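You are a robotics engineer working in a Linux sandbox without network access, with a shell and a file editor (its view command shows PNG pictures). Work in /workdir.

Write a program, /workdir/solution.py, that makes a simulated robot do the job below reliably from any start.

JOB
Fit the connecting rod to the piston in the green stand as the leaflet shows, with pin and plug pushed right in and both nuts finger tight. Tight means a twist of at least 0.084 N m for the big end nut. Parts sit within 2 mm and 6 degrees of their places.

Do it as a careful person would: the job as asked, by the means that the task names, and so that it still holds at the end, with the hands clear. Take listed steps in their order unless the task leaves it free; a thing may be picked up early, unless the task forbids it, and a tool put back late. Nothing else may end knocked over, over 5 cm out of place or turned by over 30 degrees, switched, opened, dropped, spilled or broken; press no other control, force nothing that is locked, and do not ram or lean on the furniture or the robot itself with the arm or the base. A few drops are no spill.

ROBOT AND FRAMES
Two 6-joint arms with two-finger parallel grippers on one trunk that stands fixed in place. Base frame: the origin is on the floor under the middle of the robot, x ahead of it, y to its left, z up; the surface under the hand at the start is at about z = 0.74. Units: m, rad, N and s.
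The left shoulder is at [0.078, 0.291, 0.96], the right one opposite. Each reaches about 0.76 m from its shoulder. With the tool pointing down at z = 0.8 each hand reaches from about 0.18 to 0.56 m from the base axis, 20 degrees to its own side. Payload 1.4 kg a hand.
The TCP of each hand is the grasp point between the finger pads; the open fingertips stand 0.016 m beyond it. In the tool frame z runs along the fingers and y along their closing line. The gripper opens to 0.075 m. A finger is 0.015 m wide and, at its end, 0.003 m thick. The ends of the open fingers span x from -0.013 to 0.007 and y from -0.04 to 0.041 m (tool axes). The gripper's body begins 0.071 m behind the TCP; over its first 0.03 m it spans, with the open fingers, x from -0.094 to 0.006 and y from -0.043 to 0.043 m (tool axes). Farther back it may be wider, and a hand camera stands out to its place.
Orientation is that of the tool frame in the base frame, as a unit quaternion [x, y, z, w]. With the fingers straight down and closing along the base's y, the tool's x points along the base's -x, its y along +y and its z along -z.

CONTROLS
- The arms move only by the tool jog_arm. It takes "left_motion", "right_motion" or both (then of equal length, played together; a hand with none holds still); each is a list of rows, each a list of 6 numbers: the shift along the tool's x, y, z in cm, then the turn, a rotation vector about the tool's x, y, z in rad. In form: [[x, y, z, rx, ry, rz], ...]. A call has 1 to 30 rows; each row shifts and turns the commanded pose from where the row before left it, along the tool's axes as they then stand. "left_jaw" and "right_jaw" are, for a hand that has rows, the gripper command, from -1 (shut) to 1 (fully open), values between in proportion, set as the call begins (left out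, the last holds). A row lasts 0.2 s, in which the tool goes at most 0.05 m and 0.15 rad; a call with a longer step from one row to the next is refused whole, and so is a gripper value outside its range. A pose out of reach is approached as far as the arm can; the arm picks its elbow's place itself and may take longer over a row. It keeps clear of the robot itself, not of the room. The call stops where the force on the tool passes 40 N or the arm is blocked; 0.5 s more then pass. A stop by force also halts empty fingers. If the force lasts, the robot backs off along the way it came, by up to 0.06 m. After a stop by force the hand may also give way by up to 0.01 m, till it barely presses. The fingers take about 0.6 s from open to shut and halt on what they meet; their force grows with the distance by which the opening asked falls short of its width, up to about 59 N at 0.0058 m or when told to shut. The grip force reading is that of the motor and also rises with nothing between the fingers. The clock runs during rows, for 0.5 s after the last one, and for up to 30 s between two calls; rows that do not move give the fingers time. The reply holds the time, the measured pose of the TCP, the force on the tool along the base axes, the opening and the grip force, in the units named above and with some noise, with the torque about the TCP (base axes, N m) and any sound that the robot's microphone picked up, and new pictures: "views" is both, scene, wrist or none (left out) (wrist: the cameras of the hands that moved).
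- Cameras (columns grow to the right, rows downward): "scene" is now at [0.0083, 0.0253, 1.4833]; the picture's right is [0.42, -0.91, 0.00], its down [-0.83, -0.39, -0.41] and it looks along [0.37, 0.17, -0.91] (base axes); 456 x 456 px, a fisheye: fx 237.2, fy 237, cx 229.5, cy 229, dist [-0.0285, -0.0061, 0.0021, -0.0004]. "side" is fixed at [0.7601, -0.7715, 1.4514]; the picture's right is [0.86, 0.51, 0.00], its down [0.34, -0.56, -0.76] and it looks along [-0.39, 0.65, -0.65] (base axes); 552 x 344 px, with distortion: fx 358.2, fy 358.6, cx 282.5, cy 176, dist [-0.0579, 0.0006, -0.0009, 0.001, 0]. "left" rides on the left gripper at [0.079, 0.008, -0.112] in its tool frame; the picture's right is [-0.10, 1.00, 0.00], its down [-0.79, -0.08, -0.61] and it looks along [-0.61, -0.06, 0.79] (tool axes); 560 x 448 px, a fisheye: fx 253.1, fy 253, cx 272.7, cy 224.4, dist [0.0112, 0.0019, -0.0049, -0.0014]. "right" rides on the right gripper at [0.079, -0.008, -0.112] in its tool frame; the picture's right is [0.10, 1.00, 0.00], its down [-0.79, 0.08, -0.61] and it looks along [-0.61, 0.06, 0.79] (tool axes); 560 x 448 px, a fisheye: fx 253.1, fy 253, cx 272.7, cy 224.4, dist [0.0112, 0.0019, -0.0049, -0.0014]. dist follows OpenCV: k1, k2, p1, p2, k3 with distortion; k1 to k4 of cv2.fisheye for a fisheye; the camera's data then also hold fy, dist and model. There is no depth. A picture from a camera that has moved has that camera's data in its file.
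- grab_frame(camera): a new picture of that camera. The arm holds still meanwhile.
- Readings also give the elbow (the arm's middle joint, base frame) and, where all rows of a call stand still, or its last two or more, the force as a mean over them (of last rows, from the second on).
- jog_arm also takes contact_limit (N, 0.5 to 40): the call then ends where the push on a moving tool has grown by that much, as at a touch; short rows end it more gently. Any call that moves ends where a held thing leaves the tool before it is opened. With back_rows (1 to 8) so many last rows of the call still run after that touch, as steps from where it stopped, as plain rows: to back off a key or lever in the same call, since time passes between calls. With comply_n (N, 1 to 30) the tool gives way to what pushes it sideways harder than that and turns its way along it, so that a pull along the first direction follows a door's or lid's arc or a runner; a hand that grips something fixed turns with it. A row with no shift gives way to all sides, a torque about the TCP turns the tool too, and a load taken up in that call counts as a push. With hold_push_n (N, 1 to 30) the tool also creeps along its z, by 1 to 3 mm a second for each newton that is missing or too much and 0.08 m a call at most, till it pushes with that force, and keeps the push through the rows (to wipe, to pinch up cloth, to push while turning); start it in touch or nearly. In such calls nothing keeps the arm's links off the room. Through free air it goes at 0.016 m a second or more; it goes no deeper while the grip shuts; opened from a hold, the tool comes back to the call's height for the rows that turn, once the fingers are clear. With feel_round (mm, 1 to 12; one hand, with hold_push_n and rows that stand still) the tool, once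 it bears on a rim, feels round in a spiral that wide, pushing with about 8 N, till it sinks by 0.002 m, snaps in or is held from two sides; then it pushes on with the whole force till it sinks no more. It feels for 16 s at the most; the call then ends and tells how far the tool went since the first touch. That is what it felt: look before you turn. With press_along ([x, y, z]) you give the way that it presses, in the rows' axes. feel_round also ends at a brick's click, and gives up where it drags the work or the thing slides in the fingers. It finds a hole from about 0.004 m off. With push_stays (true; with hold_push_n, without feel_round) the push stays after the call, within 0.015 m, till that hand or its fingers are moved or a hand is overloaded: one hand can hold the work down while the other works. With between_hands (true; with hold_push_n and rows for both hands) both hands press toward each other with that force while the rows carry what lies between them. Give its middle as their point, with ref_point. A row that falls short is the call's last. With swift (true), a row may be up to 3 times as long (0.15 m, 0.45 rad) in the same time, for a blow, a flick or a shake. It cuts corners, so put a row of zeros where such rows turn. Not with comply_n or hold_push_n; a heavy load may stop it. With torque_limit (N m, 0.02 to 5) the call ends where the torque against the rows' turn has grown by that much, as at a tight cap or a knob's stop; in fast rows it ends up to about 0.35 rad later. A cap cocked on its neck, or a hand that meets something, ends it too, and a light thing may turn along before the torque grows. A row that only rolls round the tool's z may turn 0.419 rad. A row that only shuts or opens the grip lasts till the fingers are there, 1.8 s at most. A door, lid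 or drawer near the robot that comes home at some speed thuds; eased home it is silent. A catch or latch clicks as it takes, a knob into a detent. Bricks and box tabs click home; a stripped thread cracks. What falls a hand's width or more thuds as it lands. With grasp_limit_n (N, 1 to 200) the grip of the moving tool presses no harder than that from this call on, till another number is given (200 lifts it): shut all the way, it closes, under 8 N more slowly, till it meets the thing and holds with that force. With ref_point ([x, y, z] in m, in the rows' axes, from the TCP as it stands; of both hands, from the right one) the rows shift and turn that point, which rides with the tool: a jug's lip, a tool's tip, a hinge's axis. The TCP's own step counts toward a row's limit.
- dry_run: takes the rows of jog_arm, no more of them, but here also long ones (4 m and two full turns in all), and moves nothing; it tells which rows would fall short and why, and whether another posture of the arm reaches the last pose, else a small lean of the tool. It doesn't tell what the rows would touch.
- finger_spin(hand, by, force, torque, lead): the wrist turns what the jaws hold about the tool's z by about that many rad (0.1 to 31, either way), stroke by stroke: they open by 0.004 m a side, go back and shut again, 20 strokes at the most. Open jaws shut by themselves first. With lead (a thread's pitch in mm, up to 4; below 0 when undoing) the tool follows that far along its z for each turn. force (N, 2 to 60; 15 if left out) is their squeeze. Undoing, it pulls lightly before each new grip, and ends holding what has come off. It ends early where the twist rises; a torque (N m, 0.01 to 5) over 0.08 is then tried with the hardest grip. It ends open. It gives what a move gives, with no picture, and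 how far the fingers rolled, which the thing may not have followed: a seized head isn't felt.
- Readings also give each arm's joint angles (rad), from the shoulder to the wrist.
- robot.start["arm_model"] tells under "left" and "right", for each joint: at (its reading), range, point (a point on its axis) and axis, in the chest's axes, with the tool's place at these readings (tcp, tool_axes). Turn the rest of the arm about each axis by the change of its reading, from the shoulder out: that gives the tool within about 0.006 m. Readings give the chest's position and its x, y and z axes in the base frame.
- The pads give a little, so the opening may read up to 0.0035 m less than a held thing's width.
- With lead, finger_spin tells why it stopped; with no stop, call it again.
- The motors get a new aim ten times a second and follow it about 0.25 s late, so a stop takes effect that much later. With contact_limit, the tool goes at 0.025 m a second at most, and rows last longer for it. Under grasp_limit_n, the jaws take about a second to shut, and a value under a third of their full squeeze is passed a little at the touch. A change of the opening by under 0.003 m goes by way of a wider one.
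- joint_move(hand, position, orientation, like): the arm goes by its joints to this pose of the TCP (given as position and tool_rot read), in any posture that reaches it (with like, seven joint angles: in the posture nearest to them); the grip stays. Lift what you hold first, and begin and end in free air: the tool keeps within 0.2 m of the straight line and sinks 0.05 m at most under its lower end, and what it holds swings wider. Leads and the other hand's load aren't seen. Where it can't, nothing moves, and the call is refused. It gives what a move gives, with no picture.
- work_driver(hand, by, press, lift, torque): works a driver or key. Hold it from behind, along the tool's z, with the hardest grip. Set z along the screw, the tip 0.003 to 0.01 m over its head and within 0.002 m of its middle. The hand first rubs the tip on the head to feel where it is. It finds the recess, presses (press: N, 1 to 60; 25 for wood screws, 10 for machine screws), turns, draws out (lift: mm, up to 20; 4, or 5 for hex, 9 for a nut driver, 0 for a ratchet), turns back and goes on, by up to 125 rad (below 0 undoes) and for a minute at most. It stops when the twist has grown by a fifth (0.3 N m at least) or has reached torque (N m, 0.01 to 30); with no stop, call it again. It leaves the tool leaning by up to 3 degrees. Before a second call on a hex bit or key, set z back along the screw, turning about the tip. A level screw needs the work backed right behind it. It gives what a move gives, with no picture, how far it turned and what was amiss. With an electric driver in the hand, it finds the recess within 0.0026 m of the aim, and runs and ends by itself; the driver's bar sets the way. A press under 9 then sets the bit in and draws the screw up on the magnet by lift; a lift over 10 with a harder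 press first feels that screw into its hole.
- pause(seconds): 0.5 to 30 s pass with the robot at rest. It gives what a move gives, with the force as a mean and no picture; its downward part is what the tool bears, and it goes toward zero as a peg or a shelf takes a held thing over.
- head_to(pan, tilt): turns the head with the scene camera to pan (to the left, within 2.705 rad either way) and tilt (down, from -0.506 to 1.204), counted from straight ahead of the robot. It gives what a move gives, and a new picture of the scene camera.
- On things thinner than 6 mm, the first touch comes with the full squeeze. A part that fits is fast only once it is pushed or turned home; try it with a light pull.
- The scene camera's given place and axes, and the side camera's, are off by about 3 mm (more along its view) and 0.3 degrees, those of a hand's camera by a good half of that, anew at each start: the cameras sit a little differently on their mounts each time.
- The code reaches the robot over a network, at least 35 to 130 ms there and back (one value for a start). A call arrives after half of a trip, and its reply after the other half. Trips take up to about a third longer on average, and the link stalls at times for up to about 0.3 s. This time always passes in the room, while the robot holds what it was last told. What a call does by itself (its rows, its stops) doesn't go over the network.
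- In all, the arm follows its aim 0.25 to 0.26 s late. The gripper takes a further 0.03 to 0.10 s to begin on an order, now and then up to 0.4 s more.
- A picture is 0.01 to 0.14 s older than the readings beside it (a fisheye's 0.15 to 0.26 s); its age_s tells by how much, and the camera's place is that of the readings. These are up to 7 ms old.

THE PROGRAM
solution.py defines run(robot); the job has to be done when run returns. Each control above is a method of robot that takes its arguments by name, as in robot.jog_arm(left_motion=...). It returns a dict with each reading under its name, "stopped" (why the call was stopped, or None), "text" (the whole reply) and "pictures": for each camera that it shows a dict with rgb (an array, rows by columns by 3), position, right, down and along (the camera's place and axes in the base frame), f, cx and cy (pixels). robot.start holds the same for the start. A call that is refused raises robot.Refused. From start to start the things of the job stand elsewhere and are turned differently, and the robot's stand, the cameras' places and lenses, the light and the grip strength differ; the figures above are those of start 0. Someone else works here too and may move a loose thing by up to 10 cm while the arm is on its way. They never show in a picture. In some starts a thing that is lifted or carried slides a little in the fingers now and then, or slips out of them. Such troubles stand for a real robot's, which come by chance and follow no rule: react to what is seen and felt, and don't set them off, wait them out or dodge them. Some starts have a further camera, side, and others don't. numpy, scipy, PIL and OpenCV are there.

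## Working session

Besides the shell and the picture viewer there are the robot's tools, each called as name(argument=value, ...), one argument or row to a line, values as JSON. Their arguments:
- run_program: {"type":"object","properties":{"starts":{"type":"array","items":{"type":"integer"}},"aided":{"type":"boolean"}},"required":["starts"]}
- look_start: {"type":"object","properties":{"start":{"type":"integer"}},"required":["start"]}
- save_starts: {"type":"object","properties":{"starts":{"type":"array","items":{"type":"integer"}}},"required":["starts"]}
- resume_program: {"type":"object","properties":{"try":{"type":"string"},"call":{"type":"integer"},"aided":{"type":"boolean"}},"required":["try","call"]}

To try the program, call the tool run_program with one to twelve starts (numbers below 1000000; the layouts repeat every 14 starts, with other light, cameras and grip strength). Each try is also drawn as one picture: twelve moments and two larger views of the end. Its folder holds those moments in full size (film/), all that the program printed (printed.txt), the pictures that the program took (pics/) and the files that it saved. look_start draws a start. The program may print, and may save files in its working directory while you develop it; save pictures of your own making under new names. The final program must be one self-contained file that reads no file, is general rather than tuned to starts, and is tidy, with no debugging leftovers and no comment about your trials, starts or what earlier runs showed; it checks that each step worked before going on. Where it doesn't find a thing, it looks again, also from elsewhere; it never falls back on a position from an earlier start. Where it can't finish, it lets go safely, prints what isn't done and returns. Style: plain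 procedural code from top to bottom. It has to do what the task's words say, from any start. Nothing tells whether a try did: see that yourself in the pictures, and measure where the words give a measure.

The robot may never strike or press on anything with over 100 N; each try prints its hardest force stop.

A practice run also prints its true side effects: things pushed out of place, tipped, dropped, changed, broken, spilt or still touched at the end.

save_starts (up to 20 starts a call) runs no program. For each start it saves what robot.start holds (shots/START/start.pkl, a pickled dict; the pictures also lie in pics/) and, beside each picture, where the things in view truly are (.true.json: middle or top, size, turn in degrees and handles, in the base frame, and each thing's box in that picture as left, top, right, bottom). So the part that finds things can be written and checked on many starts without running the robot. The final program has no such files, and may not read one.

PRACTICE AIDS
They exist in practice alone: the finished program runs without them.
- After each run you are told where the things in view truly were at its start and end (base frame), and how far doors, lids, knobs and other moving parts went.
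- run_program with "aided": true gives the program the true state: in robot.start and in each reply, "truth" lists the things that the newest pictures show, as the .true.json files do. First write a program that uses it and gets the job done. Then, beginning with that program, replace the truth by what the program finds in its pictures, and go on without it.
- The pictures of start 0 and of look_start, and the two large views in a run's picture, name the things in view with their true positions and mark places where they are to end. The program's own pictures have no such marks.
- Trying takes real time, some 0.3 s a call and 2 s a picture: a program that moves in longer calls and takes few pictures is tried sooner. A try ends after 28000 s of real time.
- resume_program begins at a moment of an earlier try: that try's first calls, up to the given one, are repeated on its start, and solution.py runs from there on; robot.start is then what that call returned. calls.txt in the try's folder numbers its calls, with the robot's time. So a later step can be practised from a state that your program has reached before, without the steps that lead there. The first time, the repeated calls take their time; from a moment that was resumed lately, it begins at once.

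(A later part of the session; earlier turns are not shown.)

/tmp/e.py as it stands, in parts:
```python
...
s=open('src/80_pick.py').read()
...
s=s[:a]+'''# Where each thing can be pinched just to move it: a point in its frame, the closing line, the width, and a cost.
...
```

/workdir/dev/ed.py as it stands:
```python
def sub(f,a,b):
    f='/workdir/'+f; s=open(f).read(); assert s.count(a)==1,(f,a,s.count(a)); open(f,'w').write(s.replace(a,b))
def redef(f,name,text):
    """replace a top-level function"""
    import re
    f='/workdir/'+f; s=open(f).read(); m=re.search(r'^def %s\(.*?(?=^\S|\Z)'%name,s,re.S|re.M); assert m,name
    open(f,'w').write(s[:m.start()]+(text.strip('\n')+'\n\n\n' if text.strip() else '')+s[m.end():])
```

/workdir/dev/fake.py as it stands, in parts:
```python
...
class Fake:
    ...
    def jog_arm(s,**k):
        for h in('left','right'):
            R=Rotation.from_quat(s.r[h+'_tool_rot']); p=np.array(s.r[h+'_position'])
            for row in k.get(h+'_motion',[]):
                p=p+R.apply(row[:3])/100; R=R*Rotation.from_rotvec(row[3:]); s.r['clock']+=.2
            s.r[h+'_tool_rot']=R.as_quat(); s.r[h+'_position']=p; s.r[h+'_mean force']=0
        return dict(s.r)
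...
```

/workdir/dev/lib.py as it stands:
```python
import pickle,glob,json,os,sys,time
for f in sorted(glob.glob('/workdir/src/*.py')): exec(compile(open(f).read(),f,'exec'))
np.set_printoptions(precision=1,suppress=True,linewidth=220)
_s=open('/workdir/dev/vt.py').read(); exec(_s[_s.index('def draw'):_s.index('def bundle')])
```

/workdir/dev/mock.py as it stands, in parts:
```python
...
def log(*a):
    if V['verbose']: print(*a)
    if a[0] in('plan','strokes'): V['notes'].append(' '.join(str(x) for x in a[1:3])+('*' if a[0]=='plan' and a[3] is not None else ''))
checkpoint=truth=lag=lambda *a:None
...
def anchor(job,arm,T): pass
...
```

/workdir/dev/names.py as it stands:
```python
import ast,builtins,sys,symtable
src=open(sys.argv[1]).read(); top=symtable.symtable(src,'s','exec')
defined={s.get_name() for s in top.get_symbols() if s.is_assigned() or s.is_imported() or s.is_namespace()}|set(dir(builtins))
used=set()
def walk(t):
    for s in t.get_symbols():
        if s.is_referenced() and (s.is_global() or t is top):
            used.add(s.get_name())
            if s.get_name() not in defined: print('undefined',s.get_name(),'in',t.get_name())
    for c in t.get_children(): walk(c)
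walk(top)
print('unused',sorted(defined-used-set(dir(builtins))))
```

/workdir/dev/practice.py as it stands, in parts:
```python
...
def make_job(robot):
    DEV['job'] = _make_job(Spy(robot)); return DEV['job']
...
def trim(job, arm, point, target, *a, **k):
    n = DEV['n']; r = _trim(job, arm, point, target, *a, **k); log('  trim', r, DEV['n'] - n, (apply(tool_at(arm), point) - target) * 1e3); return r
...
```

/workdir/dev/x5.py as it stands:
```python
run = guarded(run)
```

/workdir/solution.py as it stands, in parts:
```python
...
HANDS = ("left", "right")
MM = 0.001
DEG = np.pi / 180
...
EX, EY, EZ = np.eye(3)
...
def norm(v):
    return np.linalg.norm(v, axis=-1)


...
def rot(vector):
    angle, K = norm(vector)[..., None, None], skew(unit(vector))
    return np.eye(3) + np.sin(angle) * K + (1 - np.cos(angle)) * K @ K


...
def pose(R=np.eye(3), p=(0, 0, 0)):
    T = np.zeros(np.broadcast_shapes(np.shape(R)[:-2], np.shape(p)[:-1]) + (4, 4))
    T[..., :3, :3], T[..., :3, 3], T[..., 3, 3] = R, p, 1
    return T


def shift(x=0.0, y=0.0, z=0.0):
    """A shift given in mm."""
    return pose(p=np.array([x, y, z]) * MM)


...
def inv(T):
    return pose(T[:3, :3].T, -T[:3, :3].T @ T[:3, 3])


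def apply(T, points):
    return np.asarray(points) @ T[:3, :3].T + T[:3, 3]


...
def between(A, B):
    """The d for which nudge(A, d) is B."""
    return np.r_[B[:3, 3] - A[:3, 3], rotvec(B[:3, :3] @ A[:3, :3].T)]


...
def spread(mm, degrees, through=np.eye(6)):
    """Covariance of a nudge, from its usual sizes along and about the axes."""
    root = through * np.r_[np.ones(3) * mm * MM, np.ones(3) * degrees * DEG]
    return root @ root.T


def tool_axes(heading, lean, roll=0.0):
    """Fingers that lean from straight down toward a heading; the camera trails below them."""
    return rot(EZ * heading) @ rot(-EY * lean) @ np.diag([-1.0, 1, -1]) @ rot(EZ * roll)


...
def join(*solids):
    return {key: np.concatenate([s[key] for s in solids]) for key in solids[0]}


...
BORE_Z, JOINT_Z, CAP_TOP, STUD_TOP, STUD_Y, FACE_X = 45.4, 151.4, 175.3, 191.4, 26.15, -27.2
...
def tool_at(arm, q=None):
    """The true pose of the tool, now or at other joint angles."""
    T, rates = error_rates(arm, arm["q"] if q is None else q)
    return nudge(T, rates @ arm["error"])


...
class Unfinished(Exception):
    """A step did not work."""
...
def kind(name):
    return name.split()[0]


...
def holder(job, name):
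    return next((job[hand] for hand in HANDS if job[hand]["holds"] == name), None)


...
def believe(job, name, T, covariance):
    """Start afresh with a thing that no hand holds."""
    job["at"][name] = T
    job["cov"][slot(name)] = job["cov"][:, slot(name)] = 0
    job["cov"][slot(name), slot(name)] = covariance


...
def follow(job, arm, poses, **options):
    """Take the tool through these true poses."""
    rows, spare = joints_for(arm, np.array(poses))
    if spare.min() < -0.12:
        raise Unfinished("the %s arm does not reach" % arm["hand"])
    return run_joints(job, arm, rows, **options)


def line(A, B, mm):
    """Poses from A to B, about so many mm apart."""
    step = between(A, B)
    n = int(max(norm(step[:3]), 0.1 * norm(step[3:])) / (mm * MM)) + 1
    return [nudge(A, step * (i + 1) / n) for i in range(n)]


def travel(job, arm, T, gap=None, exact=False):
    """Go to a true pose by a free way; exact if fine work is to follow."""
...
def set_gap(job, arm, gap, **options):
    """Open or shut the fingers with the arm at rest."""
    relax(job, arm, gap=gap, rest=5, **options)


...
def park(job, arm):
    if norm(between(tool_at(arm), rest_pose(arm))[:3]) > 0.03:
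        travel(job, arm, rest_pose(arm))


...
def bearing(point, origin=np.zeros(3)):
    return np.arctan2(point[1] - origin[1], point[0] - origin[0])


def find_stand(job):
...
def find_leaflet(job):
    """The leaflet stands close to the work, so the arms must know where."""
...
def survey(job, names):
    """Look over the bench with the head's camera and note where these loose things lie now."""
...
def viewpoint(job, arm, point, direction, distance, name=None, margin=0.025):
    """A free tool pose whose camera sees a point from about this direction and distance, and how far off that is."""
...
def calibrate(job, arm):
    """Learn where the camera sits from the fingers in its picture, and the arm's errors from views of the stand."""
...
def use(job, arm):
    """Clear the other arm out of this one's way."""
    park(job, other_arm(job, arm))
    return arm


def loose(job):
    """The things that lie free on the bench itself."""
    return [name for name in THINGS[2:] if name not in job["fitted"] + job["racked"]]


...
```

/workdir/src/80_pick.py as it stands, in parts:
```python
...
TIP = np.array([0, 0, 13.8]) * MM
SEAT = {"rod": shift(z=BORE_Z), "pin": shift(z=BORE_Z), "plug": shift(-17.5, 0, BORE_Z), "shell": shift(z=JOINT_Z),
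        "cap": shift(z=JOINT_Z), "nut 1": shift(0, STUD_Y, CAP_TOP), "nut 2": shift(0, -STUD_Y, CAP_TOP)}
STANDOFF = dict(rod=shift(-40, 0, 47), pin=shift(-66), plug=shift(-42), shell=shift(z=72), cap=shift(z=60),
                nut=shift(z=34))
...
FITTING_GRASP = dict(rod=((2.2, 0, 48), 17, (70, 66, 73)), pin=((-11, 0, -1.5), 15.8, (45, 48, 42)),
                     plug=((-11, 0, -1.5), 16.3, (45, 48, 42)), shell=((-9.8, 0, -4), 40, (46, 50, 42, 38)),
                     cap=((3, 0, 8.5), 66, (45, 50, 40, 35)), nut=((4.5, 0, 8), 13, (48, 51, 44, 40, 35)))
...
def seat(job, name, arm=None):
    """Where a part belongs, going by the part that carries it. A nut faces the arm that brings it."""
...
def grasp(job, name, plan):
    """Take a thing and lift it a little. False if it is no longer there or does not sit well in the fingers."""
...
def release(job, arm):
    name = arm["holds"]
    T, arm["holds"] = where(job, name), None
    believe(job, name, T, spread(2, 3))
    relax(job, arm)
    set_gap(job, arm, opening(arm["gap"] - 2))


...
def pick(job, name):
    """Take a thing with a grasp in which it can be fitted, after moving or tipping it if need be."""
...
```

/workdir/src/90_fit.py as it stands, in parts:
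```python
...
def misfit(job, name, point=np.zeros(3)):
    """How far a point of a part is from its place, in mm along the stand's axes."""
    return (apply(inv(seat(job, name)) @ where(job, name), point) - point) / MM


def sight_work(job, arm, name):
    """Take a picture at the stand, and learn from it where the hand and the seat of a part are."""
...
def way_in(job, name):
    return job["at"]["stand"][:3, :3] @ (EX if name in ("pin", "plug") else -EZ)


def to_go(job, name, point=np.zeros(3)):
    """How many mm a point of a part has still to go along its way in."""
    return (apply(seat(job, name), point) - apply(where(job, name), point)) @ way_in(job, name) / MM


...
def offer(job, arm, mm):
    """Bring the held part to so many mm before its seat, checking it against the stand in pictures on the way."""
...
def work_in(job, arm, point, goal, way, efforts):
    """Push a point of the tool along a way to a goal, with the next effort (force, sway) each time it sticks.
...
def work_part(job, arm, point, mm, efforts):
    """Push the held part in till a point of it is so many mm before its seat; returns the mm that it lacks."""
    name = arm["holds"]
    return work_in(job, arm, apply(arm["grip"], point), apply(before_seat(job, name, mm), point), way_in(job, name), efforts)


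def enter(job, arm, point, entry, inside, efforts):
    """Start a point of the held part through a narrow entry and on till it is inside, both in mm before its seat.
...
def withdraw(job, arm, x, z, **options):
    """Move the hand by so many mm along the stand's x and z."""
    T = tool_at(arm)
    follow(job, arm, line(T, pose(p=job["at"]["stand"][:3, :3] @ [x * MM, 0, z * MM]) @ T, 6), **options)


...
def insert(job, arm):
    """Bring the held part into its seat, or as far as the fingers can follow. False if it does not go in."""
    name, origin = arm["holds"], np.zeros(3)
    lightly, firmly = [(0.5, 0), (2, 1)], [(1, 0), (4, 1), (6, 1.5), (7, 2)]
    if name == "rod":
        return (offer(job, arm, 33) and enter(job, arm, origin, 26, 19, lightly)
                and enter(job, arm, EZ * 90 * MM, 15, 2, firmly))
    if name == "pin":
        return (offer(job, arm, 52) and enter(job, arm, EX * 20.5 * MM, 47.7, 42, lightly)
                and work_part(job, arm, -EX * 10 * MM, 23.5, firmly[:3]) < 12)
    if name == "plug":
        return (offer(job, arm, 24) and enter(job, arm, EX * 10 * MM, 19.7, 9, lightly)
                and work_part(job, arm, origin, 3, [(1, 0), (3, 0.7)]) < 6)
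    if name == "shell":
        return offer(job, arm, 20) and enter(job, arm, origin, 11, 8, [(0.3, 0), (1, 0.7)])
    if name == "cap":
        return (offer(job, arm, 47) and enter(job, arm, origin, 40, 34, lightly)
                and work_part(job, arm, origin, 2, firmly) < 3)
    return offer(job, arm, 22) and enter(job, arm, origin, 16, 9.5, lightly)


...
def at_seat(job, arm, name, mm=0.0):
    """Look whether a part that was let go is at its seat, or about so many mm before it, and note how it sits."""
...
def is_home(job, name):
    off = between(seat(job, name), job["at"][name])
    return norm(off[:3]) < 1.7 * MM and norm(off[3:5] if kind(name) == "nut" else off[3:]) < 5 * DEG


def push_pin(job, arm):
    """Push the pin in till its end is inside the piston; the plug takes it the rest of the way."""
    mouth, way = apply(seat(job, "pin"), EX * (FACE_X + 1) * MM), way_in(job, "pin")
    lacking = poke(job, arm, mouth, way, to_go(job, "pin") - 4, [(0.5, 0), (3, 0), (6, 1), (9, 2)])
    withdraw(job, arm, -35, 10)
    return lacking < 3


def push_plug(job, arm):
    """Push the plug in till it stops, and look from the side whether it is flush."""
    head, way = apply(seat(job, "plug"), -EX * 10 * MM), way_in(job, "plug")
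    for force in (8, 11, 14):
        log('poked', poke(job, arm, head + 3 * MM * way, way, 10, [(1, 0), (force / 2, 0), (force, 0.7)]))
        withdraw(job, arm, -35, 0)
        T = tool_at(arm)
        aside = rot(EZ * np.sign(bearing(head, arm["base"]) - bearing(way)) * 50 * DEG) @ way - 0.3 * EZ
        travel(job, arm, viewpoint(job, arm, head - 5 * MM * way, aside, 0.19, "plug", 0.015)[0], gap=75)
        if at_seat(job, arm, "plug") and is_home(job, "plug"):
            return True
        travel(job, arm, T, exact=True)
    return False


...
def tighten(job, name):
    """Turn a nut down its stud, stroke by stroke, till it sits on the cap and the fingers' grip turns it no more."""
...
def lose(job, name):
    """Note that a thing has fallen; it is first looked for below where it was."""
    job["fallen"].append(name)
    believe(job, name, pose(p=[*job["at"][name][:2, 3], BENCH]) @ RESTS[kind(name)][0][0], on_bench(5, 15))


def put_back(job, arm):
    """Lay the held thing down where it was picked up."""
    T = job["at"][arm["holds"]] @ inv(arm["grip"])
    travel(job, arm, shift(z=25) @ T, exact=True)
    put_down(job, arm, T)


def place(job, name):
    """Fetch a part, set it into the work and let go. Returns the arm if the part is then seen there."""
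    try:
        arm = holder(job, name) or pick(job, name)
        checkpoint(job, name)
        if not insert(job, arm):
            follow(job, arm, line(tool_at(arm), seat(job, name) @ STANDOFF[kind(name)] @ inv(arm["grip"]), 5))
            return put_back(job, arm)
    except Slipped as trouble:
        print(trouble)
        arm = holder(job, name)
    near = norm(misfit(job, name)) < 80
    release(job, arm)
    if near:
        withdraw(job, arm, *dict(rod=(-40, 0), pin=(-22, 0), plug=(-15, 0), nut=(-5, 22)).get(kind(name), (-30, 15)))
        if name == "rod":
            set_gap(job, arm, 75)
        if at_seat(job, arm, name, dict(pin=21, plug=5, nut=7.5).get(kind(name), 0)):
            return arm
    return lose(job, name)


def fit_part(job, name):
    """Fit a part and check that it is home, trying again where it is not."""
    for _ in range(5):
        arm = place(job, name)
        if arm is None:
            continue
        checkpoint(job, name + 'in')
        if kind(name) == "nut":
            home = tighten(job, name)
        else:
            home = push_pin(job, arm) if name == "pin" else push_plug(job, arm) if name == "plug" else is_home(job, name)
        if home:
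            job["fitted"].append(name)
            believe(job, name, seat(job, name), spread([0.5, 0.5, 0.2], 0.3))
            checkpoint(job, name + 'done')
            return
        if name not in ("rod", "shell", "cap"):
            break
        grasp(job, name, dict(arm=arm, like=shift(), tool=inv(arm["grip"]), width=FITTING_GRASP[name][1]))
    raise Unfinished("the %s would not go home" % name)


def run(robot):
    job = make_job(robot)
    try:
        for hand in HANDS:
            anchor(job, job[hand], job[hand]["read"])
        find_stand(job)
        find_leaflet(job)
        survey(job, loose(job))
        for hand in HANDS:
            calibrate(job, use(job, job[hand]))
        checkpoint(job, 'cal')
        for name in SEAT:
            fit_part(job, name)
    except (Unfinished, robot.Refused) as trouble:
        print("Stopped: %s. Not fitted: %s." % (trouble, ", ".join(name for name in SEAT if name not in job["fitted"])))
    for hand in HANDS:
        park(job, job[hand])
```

View /workdir/v/a.png

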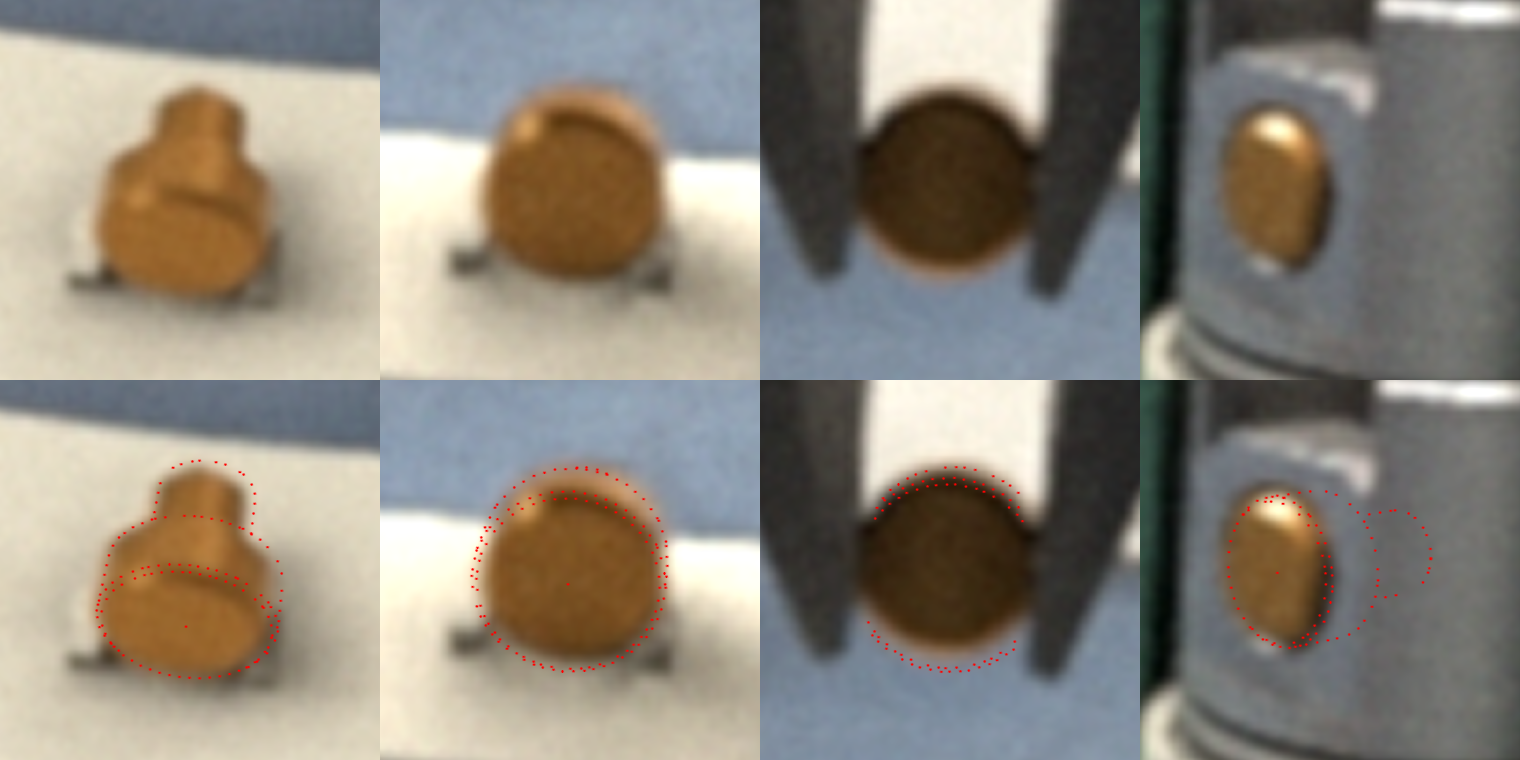

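```bash
cd /workdir && cp -r src old/src_$(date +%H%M) && python3 - <<'E'
exec(open('dev/ed.py').read())
sub('src/80_pick.py','shift(-17.5, 0, BORE_Z)','shift(-19.3, 0, BORE_Z)')
sub('src/90_fit.py','''        return (offer(job, arm, 24) and enter(job, arm, EX * 10 * MM, 19.7, 9, lightly)
                and work_part(job, arm, origin, 3, [(1, 0), (3, 0.7)]) < 6)''','''        return (offer(job, arm, 22) and enter(job, arm, EX * 10 * MM, 17.9, 7, lightly)
                and work_part(job, arm, origin, 3, [(1, 0), (3, 0.7)]) < 5)''')
sub('src/90_fit.py','work_part(job, arm, origin, 2, firmly) < 3)','work_part(job, arm, origin, 3.5, firmly) < 2)')
sub('src/90_fit.py','plug=5, nut=7.5','plug=3.5, nut=7.5')
redef('src/90_fit.py','poke','''
def poke(job, arm, goal, start, efforts):
    """Push with the shut fingertips along the bore to a goal, from so many mm before it. Returns the mm it lacks."""
    corner, way = np.array([-6.5, 0, 15.5]) * MM, way_in(job, "pin")
    R = job["at"]["stand"][:3, :3] @ tool_axes(0, 52 * DEG)
    goal = goal - 1.5 * MM * EZ  # the fingers ride up as they push
    T = pose(R, goal - (start + 6) * MM * way - R @ corner)
    if norm(between(tool_at(arm), T)[:3]) > 0.05:
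        travel(job, use(job, arm), pose(p=-0.03 * way) @ T, gap=40, exact=True)
        sight_work(job, arm, "plug")
    set_gap(job, arm, 0)
    follow(job, arm, line(tool_at(arm), T, 4))
    trim(job, arm, corner, goal - (start + 2) * MM * way, way, 3, 1.5)
    lacking = work_in(job, arm, corner, goal, way, efforts)
    withdraw(job, arm, -35, 5)
    return lacking
''')
redef('src/90_fit.py','push_pin','''
def push_pin(job, arm):
    """Push the pin in till its end is inside the piston; the plug takes it the rest of the way."""
    mouth = apply(seat(job, "pin"), EX * (FACE_X + 1) * MM)
    return poke(job, arm, mouth, to_go(job, "pin") - 4, [(0.5, 0), (3, 0), (6, 1), (9, 2)]) < 3
''')
redef('src/90_fit.py','push_plug','''
def push_plug(job, arm):
    """Push the plug in till it stops, and look from the side whether it is home."""
    head, way = apply(seat(job, "plug"), -EX * 10 * MM), way_in(job, "plug")
    aside = rot(EZ * np.sign(bearing(head, arm["base"]) - bearing(way)) * 50 * DEG) @ way - 0.3 * EZ
    for force in (8, 11, 14):
        log('poked', poke(job, arm, head + 2 * MM * way, 8, [(1, 0), (force / 2, 0), (force, 0.7)]))
        T, _ = viewpoint(job, arm, head - 5 * MM * way, aside, 0.19, "plug", 0.015)
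        travel(job, arm, tool_at(arm) if T is None else T, gap=75)
        if at_seat(job, arm, "plug") and is_home(job, "plug"):
            return True
    return False
''')
redef('src/90_fit.py','place','''
def place(job, name, plan):
    """Fetch a part, or lift it out of the work again by a planned grasp; set it into the work and let go.

    Returns the arm if the part is then seen there."""
    try:
        arm = plan["arm"] if plan and grasp(job, name, plan) else pick(job, name)
        checkpoint(job, name)
        if not insert(job, arm):
            follow(job, arm, line(tool_at(arm), seat(job, name) @ STANDOFF[kind(name)] @ inv(arm["grip"]), 5))
            return put_back(job, arm)
    except Slipped as trouble:
        print(trouble)
        log('SLIPPED', name)
        arm = holder(job, name)
    near = norm(misfit(job, name)) < 80
    release(job, arm)
    if near:
        withdraw(job, arm, *dict(rod=(-40, 0), pin=(-22, 0), plug=(-15, 0), nut=(-5, 22)).get(kind(name), (-30, 15)))
        if name == "rod":
            set_gap(job, arm, 75)
        if at_seat(job, arm, name, dict(pin=21, plug=3.5, nut=7.5).get(kind(name), 0)):
            return arm
    return lose(job, name)
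''')
redef('src/90_fit.py','fit_part','''
def fit_part(job, name):
    """Fit a part and check that it is home, trying again where it is not. Returns the arm that brought it."""
    plan = None
    for _ in range(6):
        arm, plan = place(job, name, plan), None
        if arm is None:
            continue
        checkpoint(job, name + 'in')
        if kind(name) == "nut":
            home = tighten(job, name)
        else:
            home = push_pin(job, arm) if name == "pin" else push_plug(job, arm) if name == "plug" else is_home(job, name)
        if home:
            job["fitted"].append(name)
            believe(job, name, seat(job, name), spread([0.5, 0.5, 0.2], 0.3))
            checkpoint(job, name + 'done')
            return arm
        if name not in ("rod", "shell", "cap"):
            break
        plan = dict(arm=arm, like=shift(), tool=inv(arm["grip"]), width=FITTING_GRASP[name][1])
    raise Unfinished("the %s would not go home" % name)


def stand_back(job, arm):
    """Lay down what the hand still holds and take it clear of the work."""
    try:
        if arm["holds"]:
            put_back(job, arm)
        park(job, arm)
    except (Unfinished, job["robot"].Refused) as trouble:
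        print("The %s hand stays where it is: %s." % (arm["hand"], trouble))
        job["robot"].jog_arm(**{arm["hand"] + "_motion": [[0] * 6] * 4, arm["hand"] + "_jaw": 1})
''')
redef('src/90_fit.py','run','''
def run(robot):
    job = make_job(robot)
    try:
        for hand in HANDS:
            anchor(job, job[hand], job[hand]["read"])
        find_stand(job)
        find_leaflet(job)
        survey(job, loose(job))
        for hand in HANDS:
            calibrate(job, use(job, job[hand]))
        checkpoint(job, 'cal')
        arms = {name: fit_part(job, name) for name in SEAT}
        if not push_plug(job, arms["plug"]):  # work on the big end rocks the rod, which can walk the plug out
            job["fitted"].remove("plug")
            raise Unfinished("the plug would not stay home")
        print("All parts are fitted.")
    except (Unfinished, robot.Refused) as trouble:
        print("Stopped: %s. Not fitted: %s." % (trouble, ", ".join(name for name in SEAT if name not in job["fitted"])))
        log(traceback.format_exc())
    for hand in HANDS:
        stand_back(job, job[hand])
''')
E
cat dev/mock.py; dev/build.sh dev/practice.py dev/x5.py; python3 dev/names.py solution.py
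```

```text
# kinematic mock: no pictures, perfect arm
exec(open('/workdir/dev/lib.py').read())
import copy,traceback
V=dict(n=0,rows=0,verbose=False,notes=[])
def log(*a):
    if V['verbose']: print(*a)
    if a[0] in('plan','strokes'): V['notes'].append(' '.join(str(x) for x in a[1:3])+('*' if a[0]=='plan' and a[3] is not None else ''))
checkpoint=truth=lag=lambda *a:None
def command_for(arm,q,way,torque=0.): return q
def anchor(job,arm,T): pass
SAG=SAG*0
def send(job,arm,commands,gap=None,wait=0,rest=0,**o):
    arm['q']=np.array(commands)[-1].copy(); V['n']+=1; V['rows']+=len(commands)+wait+rest+2.5
    if gap is not None: arm['gap']=gap or V.get('width',12)
    return True
def look(job,arm): return dict(arm=arm)
def sight(job,view,name,least=.5):
    if name in SEAT and 'rod' in job['at'] and norm(misfit(job,name))<10 and V.get('turned'): job['at'][name]=seat(job,name)
    return True
def sight_held(*a): return True
def locate(job,name):
    if name in job['racked']: return
    T=job['at'][name]; k=kind(name); rest=RESTS[k][tips_needed(name,T)][0]; c=middle(name,T)
    ax=0 if k in('plug','pin') or k=='nut' else 2 if k=='rod' or tips_needed(name,T)==1 else 1
    N=turn(EZ*(bearing(T[:3,ax])-bearing(rest[:3,ax])))@rest; job['at'][name]=pose(p=(c-middle(name,N))*[1,1,0]+EZ*BENCH)@N
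def copper_in_mouth(*a): return True
_grasp=grasp
def grasp(job,name,plan): V['width']=plan['width']-1; return _grasp(job,name,plan)
_stroke=stroke
def stroke(*a): _stroke(*a); V['turned']=True; return True
def layouts():
    J=pickle.load(open('/workdir/dev/layouts.pkl','rb'))
    for s in (12,13): J[s]=copy.deepcopy(J[0])
    for s,job in J.items():
        job.update(fallen=[],racked=['pin','plug']); job['cov']=np.eye(2*len(ERROR_MEAN)+60)*1e-6
        for h in HANDS: job[h].update(command=None,friction=np.zeros((2,6)),slack=np.zeros(6),error=ERROR_MEAN+ERROR_SPREAD*np.random.default_rng(int(os.environ.get('SEED',0))).normal(size=36)*('SEED' in os.environ))
        D={}
        for f in glob.glob(f'/workdir/shots/{s}/pics/*.true.json')+glob.glob(f'/workdir/shots/{s+14}/pics/*.true.json'):
            X=json.load(open(f)); X=X if isinstance(X,list) else X.get('things',X)
            for t in X:
                w={'connecting rod':'rod','bearing shell':'shell','rod cap':'cap','big end nut':'nut 1','pin block':'block'}.get(t['name'])
                if w=='nut 1' and w in D and norm(np.subtract(D[w]['centre'],t['centre']))>.01: w='nut 2'
                if w and 'centre' in t: D[w]=t
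        for w,t in D.items():
            N=turn(EZ*(t['yaw']+dict(rod=ROD_YAW).get(w,90))*DEG)@RESTS[kind(w)][0][0]
            if w=='block' and N[:3,0]@job['at']['stand'][:3,0]<0: N=N@HALF_TURN
            N=pose(p=(t['centre']-middle(w,N))*[1,1,0]+EZ*BENCH)@N
            if w=='rod' and s<12 and w in job['at'] and V['verbose']: print(s,between(job['at'][w],N)*1e3)
            job['at'][w]=N
        T=job['at']['block']; job['at']['pin']=T@shift(0,49.6,17.7); job['at']['plug']=T@shift(1.3,4.2,17.7)
    return J
ROD_YAW=90
if sys.argv[0].endswith('mock.py'):
    J=layouts()
    for s in map(int,sys.argv[1:]):
        job=J[s]; t0=time.time(); V.update(n=0,rows=0,notes=[])
        for name in SEAT:
            try: fit_part(job,name)
            except Unfinished as e:
                V['notes'].append('FAIL %s'%e); job['fitted'].append(name); job['at'][name]=seat(job,name)
                for h in HANDS: job[h]['holds']=None
            except Exception: traceback.print_exc(limit=-2); sys.exit()
        print(s,'%.0fs'%(time.time()-t0),V['n'],V['rows']*.2,V['notes'])
1934 solution.py
unused ['STUD_TOP', 'blend', 'force', 'os', 'restore']
```

```bash
cd /workdir && timeout 500 python3 dev/mock.py 0 2 4 5
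```

```text
0 3s 150 373.8 ['rod right 1.7*', 'rod left 0.5', 'pin right 0.6', 'plug right 0.4', 'shell left 0.4', 'cap left 0.9', 'nut 1 right 0.7', '120 62', 'nut 2 right 0.6', '120 62']
2 3s 152 364.0 ['rod left 1.9*', 'rod left 0.5', 'pin right 1.1', 'plug right 0.5', 'shell left 0.9', 'cap left 1.3', 'nut 1 left 0.7', '120 50', 'nut 2 right 0.8', '120 50']
4 5s 167 380.5 ['rod left 0.9', 'pin left 1.5', 'plug left 1.0', 'shell left 2.1*', 'shell left 0.5', 'cap left 2.2*', 'cap left 0.5', 'nut 1 left 3.3*', 'nut 1 left 0.5', '120 50', 'nut 2 left 0.8', '120 50']
5 3s 152 366.6 ['rod left 1.9*', 'rod right 0.4', 'pin right 0.6', 'plug right 0.4', 'shell right 0.9', 'cap left 0.7', 'nut 1 right 0.6', '120 62', 'nut 2 right 0.6', '120 62']
```

run_program(
  starts=[0,2,4,5],
  aided=true,
)

```text
start 0: the program ran to its end; ended at 419 s after 202 calls; force stops 0; side effects: none; picture: runs/026_start0/film.png
truly, at the start (base frame, m): connecting rod middle [0.432, 0.104, 0.749], turned -76.0 degrees; gudgeon pin middle [0.45, -0.119, 0.758], turned -76.0 degrees; pin plug middle [0.462, -0.163, 0.758], turned -76.0 degrees; bearing shell middle [0.437, -0.025, 0.75], turned 27.0 degrees; rod cap middle [0.402, 0.307, 0.752], turned -13.0 degrees; big end nut middle [0.645, -0.196, 0.746], turned 20.0 degrees; big end nut middle [0.617, -0.313, 0.746], turned 2.0 degrees; engine piston middle [0.57, 0.0, 0.781], turned -90.0 degrees; pin block middle [0.462, -0.167, 0.747], turned -76.0 degrees
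truly, at the end (base frame, m): connecting rod middle [0.57, 0.0, 0.852], turned 90.0 degrees; gudgeon pin middle [0.452, -0.049, 0.748], turned 106.0 degrees; pin plug middle [0.552, 0.0, 0.785], turned -93.0 degrees; bearing shell middle [0.437, -0.025, 0.75], turned 27.0 degrees; rod cap middle [0.402, 0.307, 0.752], turned -13.0 degrees; big end nut middle [0.645, -0.196, 0.746], turned 20.0 degrees; big end nut middle [0.617, -0.313, 0.746], turned 2.0 degrees
the pin slipped out of the fingers
Stopped: the plug would not go home. Not fitted: plug, shell, cap, nut 1, nut 2.

start 2: the program ran to its end; ended at 483 s after 263 calls; force stops 8, the hardest at 44 N; side effects: none; picture: runs/026_start2/film.png
truly, at the start (base frame, m): connecting rod middle [0.411, 0.254, 0.749], turned -76.0 degrees; gudgeon pin middle [0.365, -0.002, 0.758], turned -65.0 degrees; pin plug middle [0.385, -0.043, 0.758], turned -65.0 degrees; bearing shell middle [0.309, 0.02, 0.75], turned -62.0 degrees; rod cap middle [0.493, 0.14, 0.752], turned 133.0 degrees; big end nut middle [0.551, -0.01, 0.746], turned -55.0 degrees; big end nut middle [0.621, -0.073, 0.746], turned 149.0 degrees; pin block middle [0.386, -0.047, 0.747], turned -65.0 degrees; engine piston middle [0.57, 0.1, 0.781], turned -90.0 degrees
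truly, at the end (base frame, m): connecting rod middle [0.57, 0.1, 0.852], turned 90.0 degrees; gudgeon pin middle [0.571, 0.1, 0.786], turned -91.0 degrees; pin plug middle [0.551, 0.1, 0.786], turned -92.0 degrees; bearing shell middle [0.309, 0.02, 0.75], turned -62.0 degrees; rod cap middle [0.493, 0.14, 0.752], turned 133.0 degrees; big end nut middle [0.551, -0.01, 0.746], turned -55.0 degrees; big end nut middle [0.621, -0.073, 0.746], turned 149.0 degrees
the rod slipped out of the fingers
the rod slipped out of the fingers
the rod slipped out of the fingers
the rod slipped out of the fingers
Stopped: the left arm was stopped on its way. Not fitted: shell, cap, nut 1, nut 2.

start 4: the program ran to its end; ended at 965 s after 504 calls; force stops 0; side effects: none; picture: runs/026_start4/film.png
truly, at the start (base frame, m): connecting rod middle [0.368, 0.232, 0.749], turned -36.0 degrees; gudgeon pin middle [0.422, 0.086, 0.758], turned -33.0 degrees; pin plug middle [0.461, 0.062, 0.758], turned -33.0 degrees; bearing shell middle [0.482, 0.218, 0.75], turned 19.0 degrees; rod cap middle [0.573, 0.408, 0.752], turned -13.0 degrees; big end nut middle [0.719, 0.219, 0.746], turned 84.0 degrees; big end nut middle [0.683, 0.078, 0.746], turned -76.0 degrees; engine piston middle [0.545, 0.262, 0.781], turned -45.0 degrees; pin block middle [0.464, 0.059, 0.747], turned -33.0 degrees
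truly, at the end (base frame, m): connecting rod middle [0.545, 0.262, 0.852], turned 135.0 degrees; gudgeon pin middle [0.545, 0.262, 0.786], turned -45.0 degrees; pin plug middle [0.531, 0.248, 0.786], turned -45.0 degrees; bearing shell middle [0.544, 0.262, 0.881], turned 135.0 degrees; rod cap middle [0.564, 0.41, 0.752], turned -11.0 degrees; big end nut middle [0.719, 0.219, 0.746], turned 84.0 degrees; big end nut middle [0.683, 0.078, 0.746], turned -76.0 degrees
the cap slipped out of the fingers
Stopped: the cap could not be picked up. Not fitted: cap, nut 1, nut 2.

start 5: the program ran to its end; ended at 345 s after 179 calls; force stops 0; side effects: none; picture: runs/026_start5/film.png
truly, at the start (base frame, m): connecting rod middle [0.53, 0.142, 0.749], turned -72.0 degrees; gudgeon pin middle [0.436, -0.085, 0.758], turned -87.0 degrees; pin plug middle [0.44, -0.13, 0.758], turned -87.0 degrees; bearing shell middle [0.423, -0.322, 0.75], turned -19.0 degrees; rod cap middle [0.59, 0.316, 0.752], turned -42.0 degrees; big end nut middle [0.493, -0.285, 0.746], turned -155.0 degrees; pin block middle [0.439, -0.134, 0.747], turned -87.0 degrees; engine piston middle [0.57, 0.0, 0.781], turned -90.0 degrees
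truly, at the end (base frame, m): connecting rod middle [0.57, 0.0, 0.852], turned 90.0 degrees; gudgeon pin middle [0.436, -0.085, 0.758], turned -87.0 degrees; pin plug middle [0.44, -0.13, 0.758], turned -87.0 degrees; bearing shell middle [0.423, -0.322, 0.75], turned -19.0 degrees; rod cap middle [0.59, 0.316, 0.752], turned -42.0 degrees; big end nut middle [0.493, -0.285, 0.746], turned -155.0 degrees
the rod slipped out of the fingers
the rod slipped out of the fingers
the rod slipped out of the fingers
the rod slipped out of the fingers
the rod slipped out of the fingers
Stopped: the rod would not go home. Not fitted: rod, pin, plug, shell, cap, nut 1, nut 2.
```

```bash
cd /workdir; for s in 0 5; do echo == $s; grep -v "fit \[\|survey\|mount" runs/026_start$s/log.txt | cut -c1-200; done
```

```text
== 0
[52 117s 130s] CHECKPOINT cal
[55 129s 141s] recognise rod 2 0.8500204659611696
[55 129s 144s] plan rod right 1.8 [-0.1 -1.   0.1  0.3] []
[61 150s 160s]   trim True 0 [-0.5  0.3 -0.8]
[62 152s 162s]   shut 18.9 [ 1.  -0.1  0.3]
[63 155s 165s] grasp rod right 18.9 [-1.   0.  -0.3  0.   0.   0. ]
[73 183s 190s] recognise rod 2 0.8614177467666414
[73 183s 190s] plan rod left 0.4 None 0.4392722833173489
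[78 192s 199s]   trim True 1 [ 0.2 -0.9  0.9]
[79 194s 201s]   shut 18.4 [ 1.7 -0.1 -1.4]
[80 197s 204s] grasp rod left 18.4 [-1.7  0.   1.4  0.   0.   0. ]
[81 197s 205s] CHECKPOINT rod
[86 208s 221s] near [ 0.5 -0.6 34.7] [-0.2  0.1 -0.2] lag [  0.5 -23.  -16.3 -56.  -14.1  -1.4]
[87 209s 222s]   trim True 1 [0.3 0.2 1. ]
[88 211s 224s] enter 0 0 [ 0.8  0.6 24.8]
[89 213s 226s]   work 0.5 0 [-0.3  1.2 -3.5]
[90 214s 228s]   trim True 1 [ 0.3  0.4 -2.7]
[91 215s 229s] enter 0 0 [ 0.8  0.5 11.5]
[92 217s 232s]   work 1 0 [1.1 0.  8.1]
[93 220s 236s]   work 4 1 [ 0.4  0.  -0.9]
[98 227s 244s] at_seat rod True [-0.5  0.3 -1.6] [ 0.1 -0.2  0.3] [([0.57, 0.0, 0.852], 89.0, 0)]
[98 227s 244s] CHECKPOINT rodin
[98 227s 244s] CHECKPOINT roddone
[102 241s 257s] recognise block 2 0.7280177016761471
[108 258s 275s] recognise block 2 0.8850354352816318
[108 258s 275s] plan pin right 0.6 None 0.6166924015013353
[113 271s 287s]   trim True 1 [ 0.2 -0.  -0.3]
[114 272s 289s]   shut 14.7 [0.2 0.2 0.3]
[115 275s 292s] grasp pin right 14.7 [-0.2  0.  -0.3  0.   0.   0. ]
[116 275s 294s] CHECKPOINT pin
[117 278s 296s] NOTE jog_arm stopped in row 10 (right hand): the held thing left the tool; the commanded pose is now the measured one stopped in row 10 (right hand): the held thing left the tool; the 
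[118 279s 297s] SLIPPED pin
[122 284s 304s] at_seat pin True [-20.4  -0.2   0. ] [0.  0.1 0.4] [([0.452, -0.049, 0.748], 106.0, 90)]
[122 284s 304s] CHECKPOINT pinin
[129 294s 314s]   trim True 2 [0.3 0.1 0.1]
[130 296s 315s]   work 0.5 0 [-7.4 -2.2  5.4]
[131 297s 316s]   work 0.5 0 [-0.7 -1.7  2.7]
[132 299s 318s]   work 0.5 0 [1.2 0.1 4.6]
[133 301s 320s] CHECKPOINT pindone
[135 307s 327s] recognise block 2 0.6217420846940057
[135 307s 327s] plan plug right 0.4 None 0.3829990311104116
[144 322s 342s]   trim True 3 [-0.  -1.2 -0.2]
[145 324s 344s]   shut 14.5 [ 0.4 -1.1 -0.1]
[146 327s 348s] grasp plug right 14.5 [-0.4  0.   0.1  0.   0.   0. ]
[147 327s 349s] CHECKPOINT plug
[152 333s 360s] near [-23.    1.2   0.7] [0.  0.1 0.4] lag [ 1.  -2.7 -4.8 -1.9  1.1  2.5]
[156 338s 365s]   trim True 4 [-0.5  0.3 -1.3]
[159 340s 368s]   trim True 3 [-0.8 -0.2 -0.1]
[160 341s 369s]   trim True 1 [-0.2  0.6  0.1]
[160 341s 369s] enter 0 0 [-16.1   0.4   0.1]
[161 343s 371s]   work 0.5 0 [-1.5  0.   2.6]
[162 345s 373s]   work 0.5 0 [0.8 1.8 3.6]
[163 346s 375s]   work 1 0 [-0.4  0.   1.1]
[164 348s 377s]   work 1 0 [-0.3 -0.   1. ]
[168 352s 384s] at_seat plug True [-3.4  0.3  0.1] [-0.   0.1 -0.4] [([0.548, 0.001, 0.786], -92.0, 91)]
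[168 352s 384s]   copper 0.93561494
[168 352s 384s] CHECKPOINT plugin
[171 357s 388s]   trim True 1 [-0.6 -0.3  0.5]
[172 359s 389s]   work 1 0 [-2.6  2.1  7.4]
[173 361s 391s]   work 1 0 [-2.   1.8  7.3]
[174 363s 394s]   work 4.0 0 [-0.9  1.3  8.4]
[175 366s 398s]   work 8 0.7 [0.9 0.4 9.9]
[176 369s 401s] poked -0.885661332468618
[178 372s 407s] at_seat plug True [ 2.3  0.  -0.1] [ 0.  -0.3 -0.2] [([0.552, 0.0, 0.785], -93.0, 76)]
[178 372s 407s]   copper 0.91521335
[185 384s 417s]   trim True 2 [-0.  -0.5 -1. ]
[186 386s 419s]   work 1 0 [1.2 1.2 9.3]
[187 388s 421s] poked -1.236372716874622
[189 392s 426s] at_seat plug True [ 1.9 -0.  -0.1] [ 0.  -0.2 -0.1] [([0.552, 0.0, 0.785], -93.0, 77)]
[189 392s 426s]   copper 0.7917818
[197 404s 438s]   trim True 3 [ 0.5 -0.5 -0.4]
[198 406s 439s]   work 1 0 [-0.2 -0.7  6.8]
[199 409s 442s] poked 0.1542595366218959
[201 412s 447s] at_seat plug True [ 2.3 -0.  -0. ] [0.  0.1 0.2] [([0.552, 0.0, 0.785], -93.0, 79)]
[201 412s 447s]   copper 0.7535672
[201 412s 447s] Traceback (most recent call last):
  File "solution.py", line 1859, in run
    arms = {name: fit_part(job, name) for name in SEAT}
                  ~~~~~~~~^^^^^^^^^^^
  File "solution.py", line 1834, in fit_part
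    raise Unfinished("the %s would not go home" % name)
<run_path>.Unfinished: the plug would not go home

== 5
[51 112s 129s] CHECKPOINT cal
[54 124s 140s] recognise rod 2 0.8032156880323849
[54 124s 143s] plan rod left 2.0 [ 0.1  1.  -0.   0.3] []
[63 139s 155s]   trim True 5 [-1.1  0.1  0.1]
[64 141s 157s]   shut 18.4 [ 0.3  0.5 -1.3]
[65 144s 160s] grasp rod left 18.4 [-0.3  0.   1.3  0.   0.   0. ]
[66 149s 164s] NOTE jog_arm stopped in row 22 (left hand): the held thing left the tool; the commanded pose is now the measured one heard: thud | stopped in row 22 (left hand): the held thing left the
[67 150s 165s] SLIPPED rod
[72 165s 178s] recognise rod 0 0.0
[77 180s 195s] recognise rod 2 0.642650535725343
[77 180s 196s] plan rod right 0.6 None 0.6467837637516327
[83 191s 205s]   trim True 2 [ 0.1  0.1 -0.7]
[84 193s 207s]   shut 18.4 [ 2.8  0.1 -0.4]
[85 196s 210s] grasp rod right 18.4 [-2.8  0.   0.4  0.   0.   0. ]
[86 196s 212s] CHECKPOINT rod
[92 209s 232s] near [-1.7  1.5 32.4] [ 0.1  0.5 -0.1] lag [ -0.5 -23.6 -22.2 -54.4  13.9   1.2]
[96 214s 236s]   trim True 4 [-0.5 -0.6 -0.9]
[97 215s 238s] enter 0 0 [-0.2 -0.3 25.1]
[98 217s 240s]   work 0.5 0 [ 0.5  0.4 -0.3]
[98 217s 240s]   trim True 0 [0.5 0.3 0.2]
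[99 218s 242s] enter 0 0 [ 0.9  0.3 12.2]
[100 220s 245s]   work 1 0 [0.8 0.4 8.5]
[101 222s 248s]   work 1 0 [ 0.9 -0.2  7.4]
[102 225s 253s]   work 4 1 [ 0.8 -0.9  6.7]
[103 229s 257s]   work 6 1.5 [-0.2  0.7 -2.5]
[108 236s 267s] at_seat rod True [-0.9 -0.4 -2.3] [ 0.1 -0.2  0.1] [([0.57, 0.0, 0.852], 91.0, 0)]
[108 236s 267s] CHECKPOINT rodin
[121 252s 282s]   trim False 9 [-18.8  14.5  23.8]
[122 254s 283s]   shut 0.0 [-13.4  17.9 -24.5]
[124 258s 288s] SLIPPED rod
[129 265s 298s] at_seat rod True [-0.9 -0.1 -2. ] [ 0.1 -0.6 -0.4] [([0.57, 0.0, 0.852], 89.0, 0)]
[129 265s 298s] CHECKPOINT rodin
[134 273s 307s]   trim True 1 [-0.1 -0.   0. ]
[135 275s 308s]   shut 0.0 [ 0.8 -0.2  0.2]
[137 279s 311s] SLIPPED rod
[142 286s 319s] at_seat rod True [-1.  -0.1 -2.4] [ 0.1  1.4 -1.2] [([0.57, 0.0, 0.852], 89.0, 0)]
[142 286s 319s] CHECKPOINT rodin
[148 294s 327s]   trim True 2 [-0.1 -0.4 -0.7]
[149 296s 329s]   shut 0.0 [ 0.5 -0.1  0. ]
[151 300s 333s] SLIPPED rod
[156 308s 341s] at_seat rod True [-1.1 -0.1 -2.7] [ 0.1  2.3 -1.5] [([0.57, 0.0, 0.852], 90.0, 0)]
[156 308s 341s] CHECKPOINT rodin
[169 324s 357s]   trim False 9 [0.2 3.4 0.2]
[170 325s 358s]   shut 0.0 [0.5 3.4 0.1]
[172 329s 361s] SLIPPED rod
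[177 336s 368s] at_seat rod True [-0.7  0.2 -1.9] [ 0.   1.1 -0.3] [([0.57, 0.0, 0.852], 90.0, 0)]
[177 336s 368s] CHECKPOINT rodin
[177 336s 368s] Traceback (most recent call last):
  File "solution.py", line 1859, in run
    arms = {name: fit_part(job, name) for name in SEAT}
                  ~~~~~~~~^^^^^^^^^^^
  File "solution.py", line 1834, in fit_part
    raise Unfinished("the %s would not go home" % name)
<run_path>.Unfinished: the rod would not go home
```

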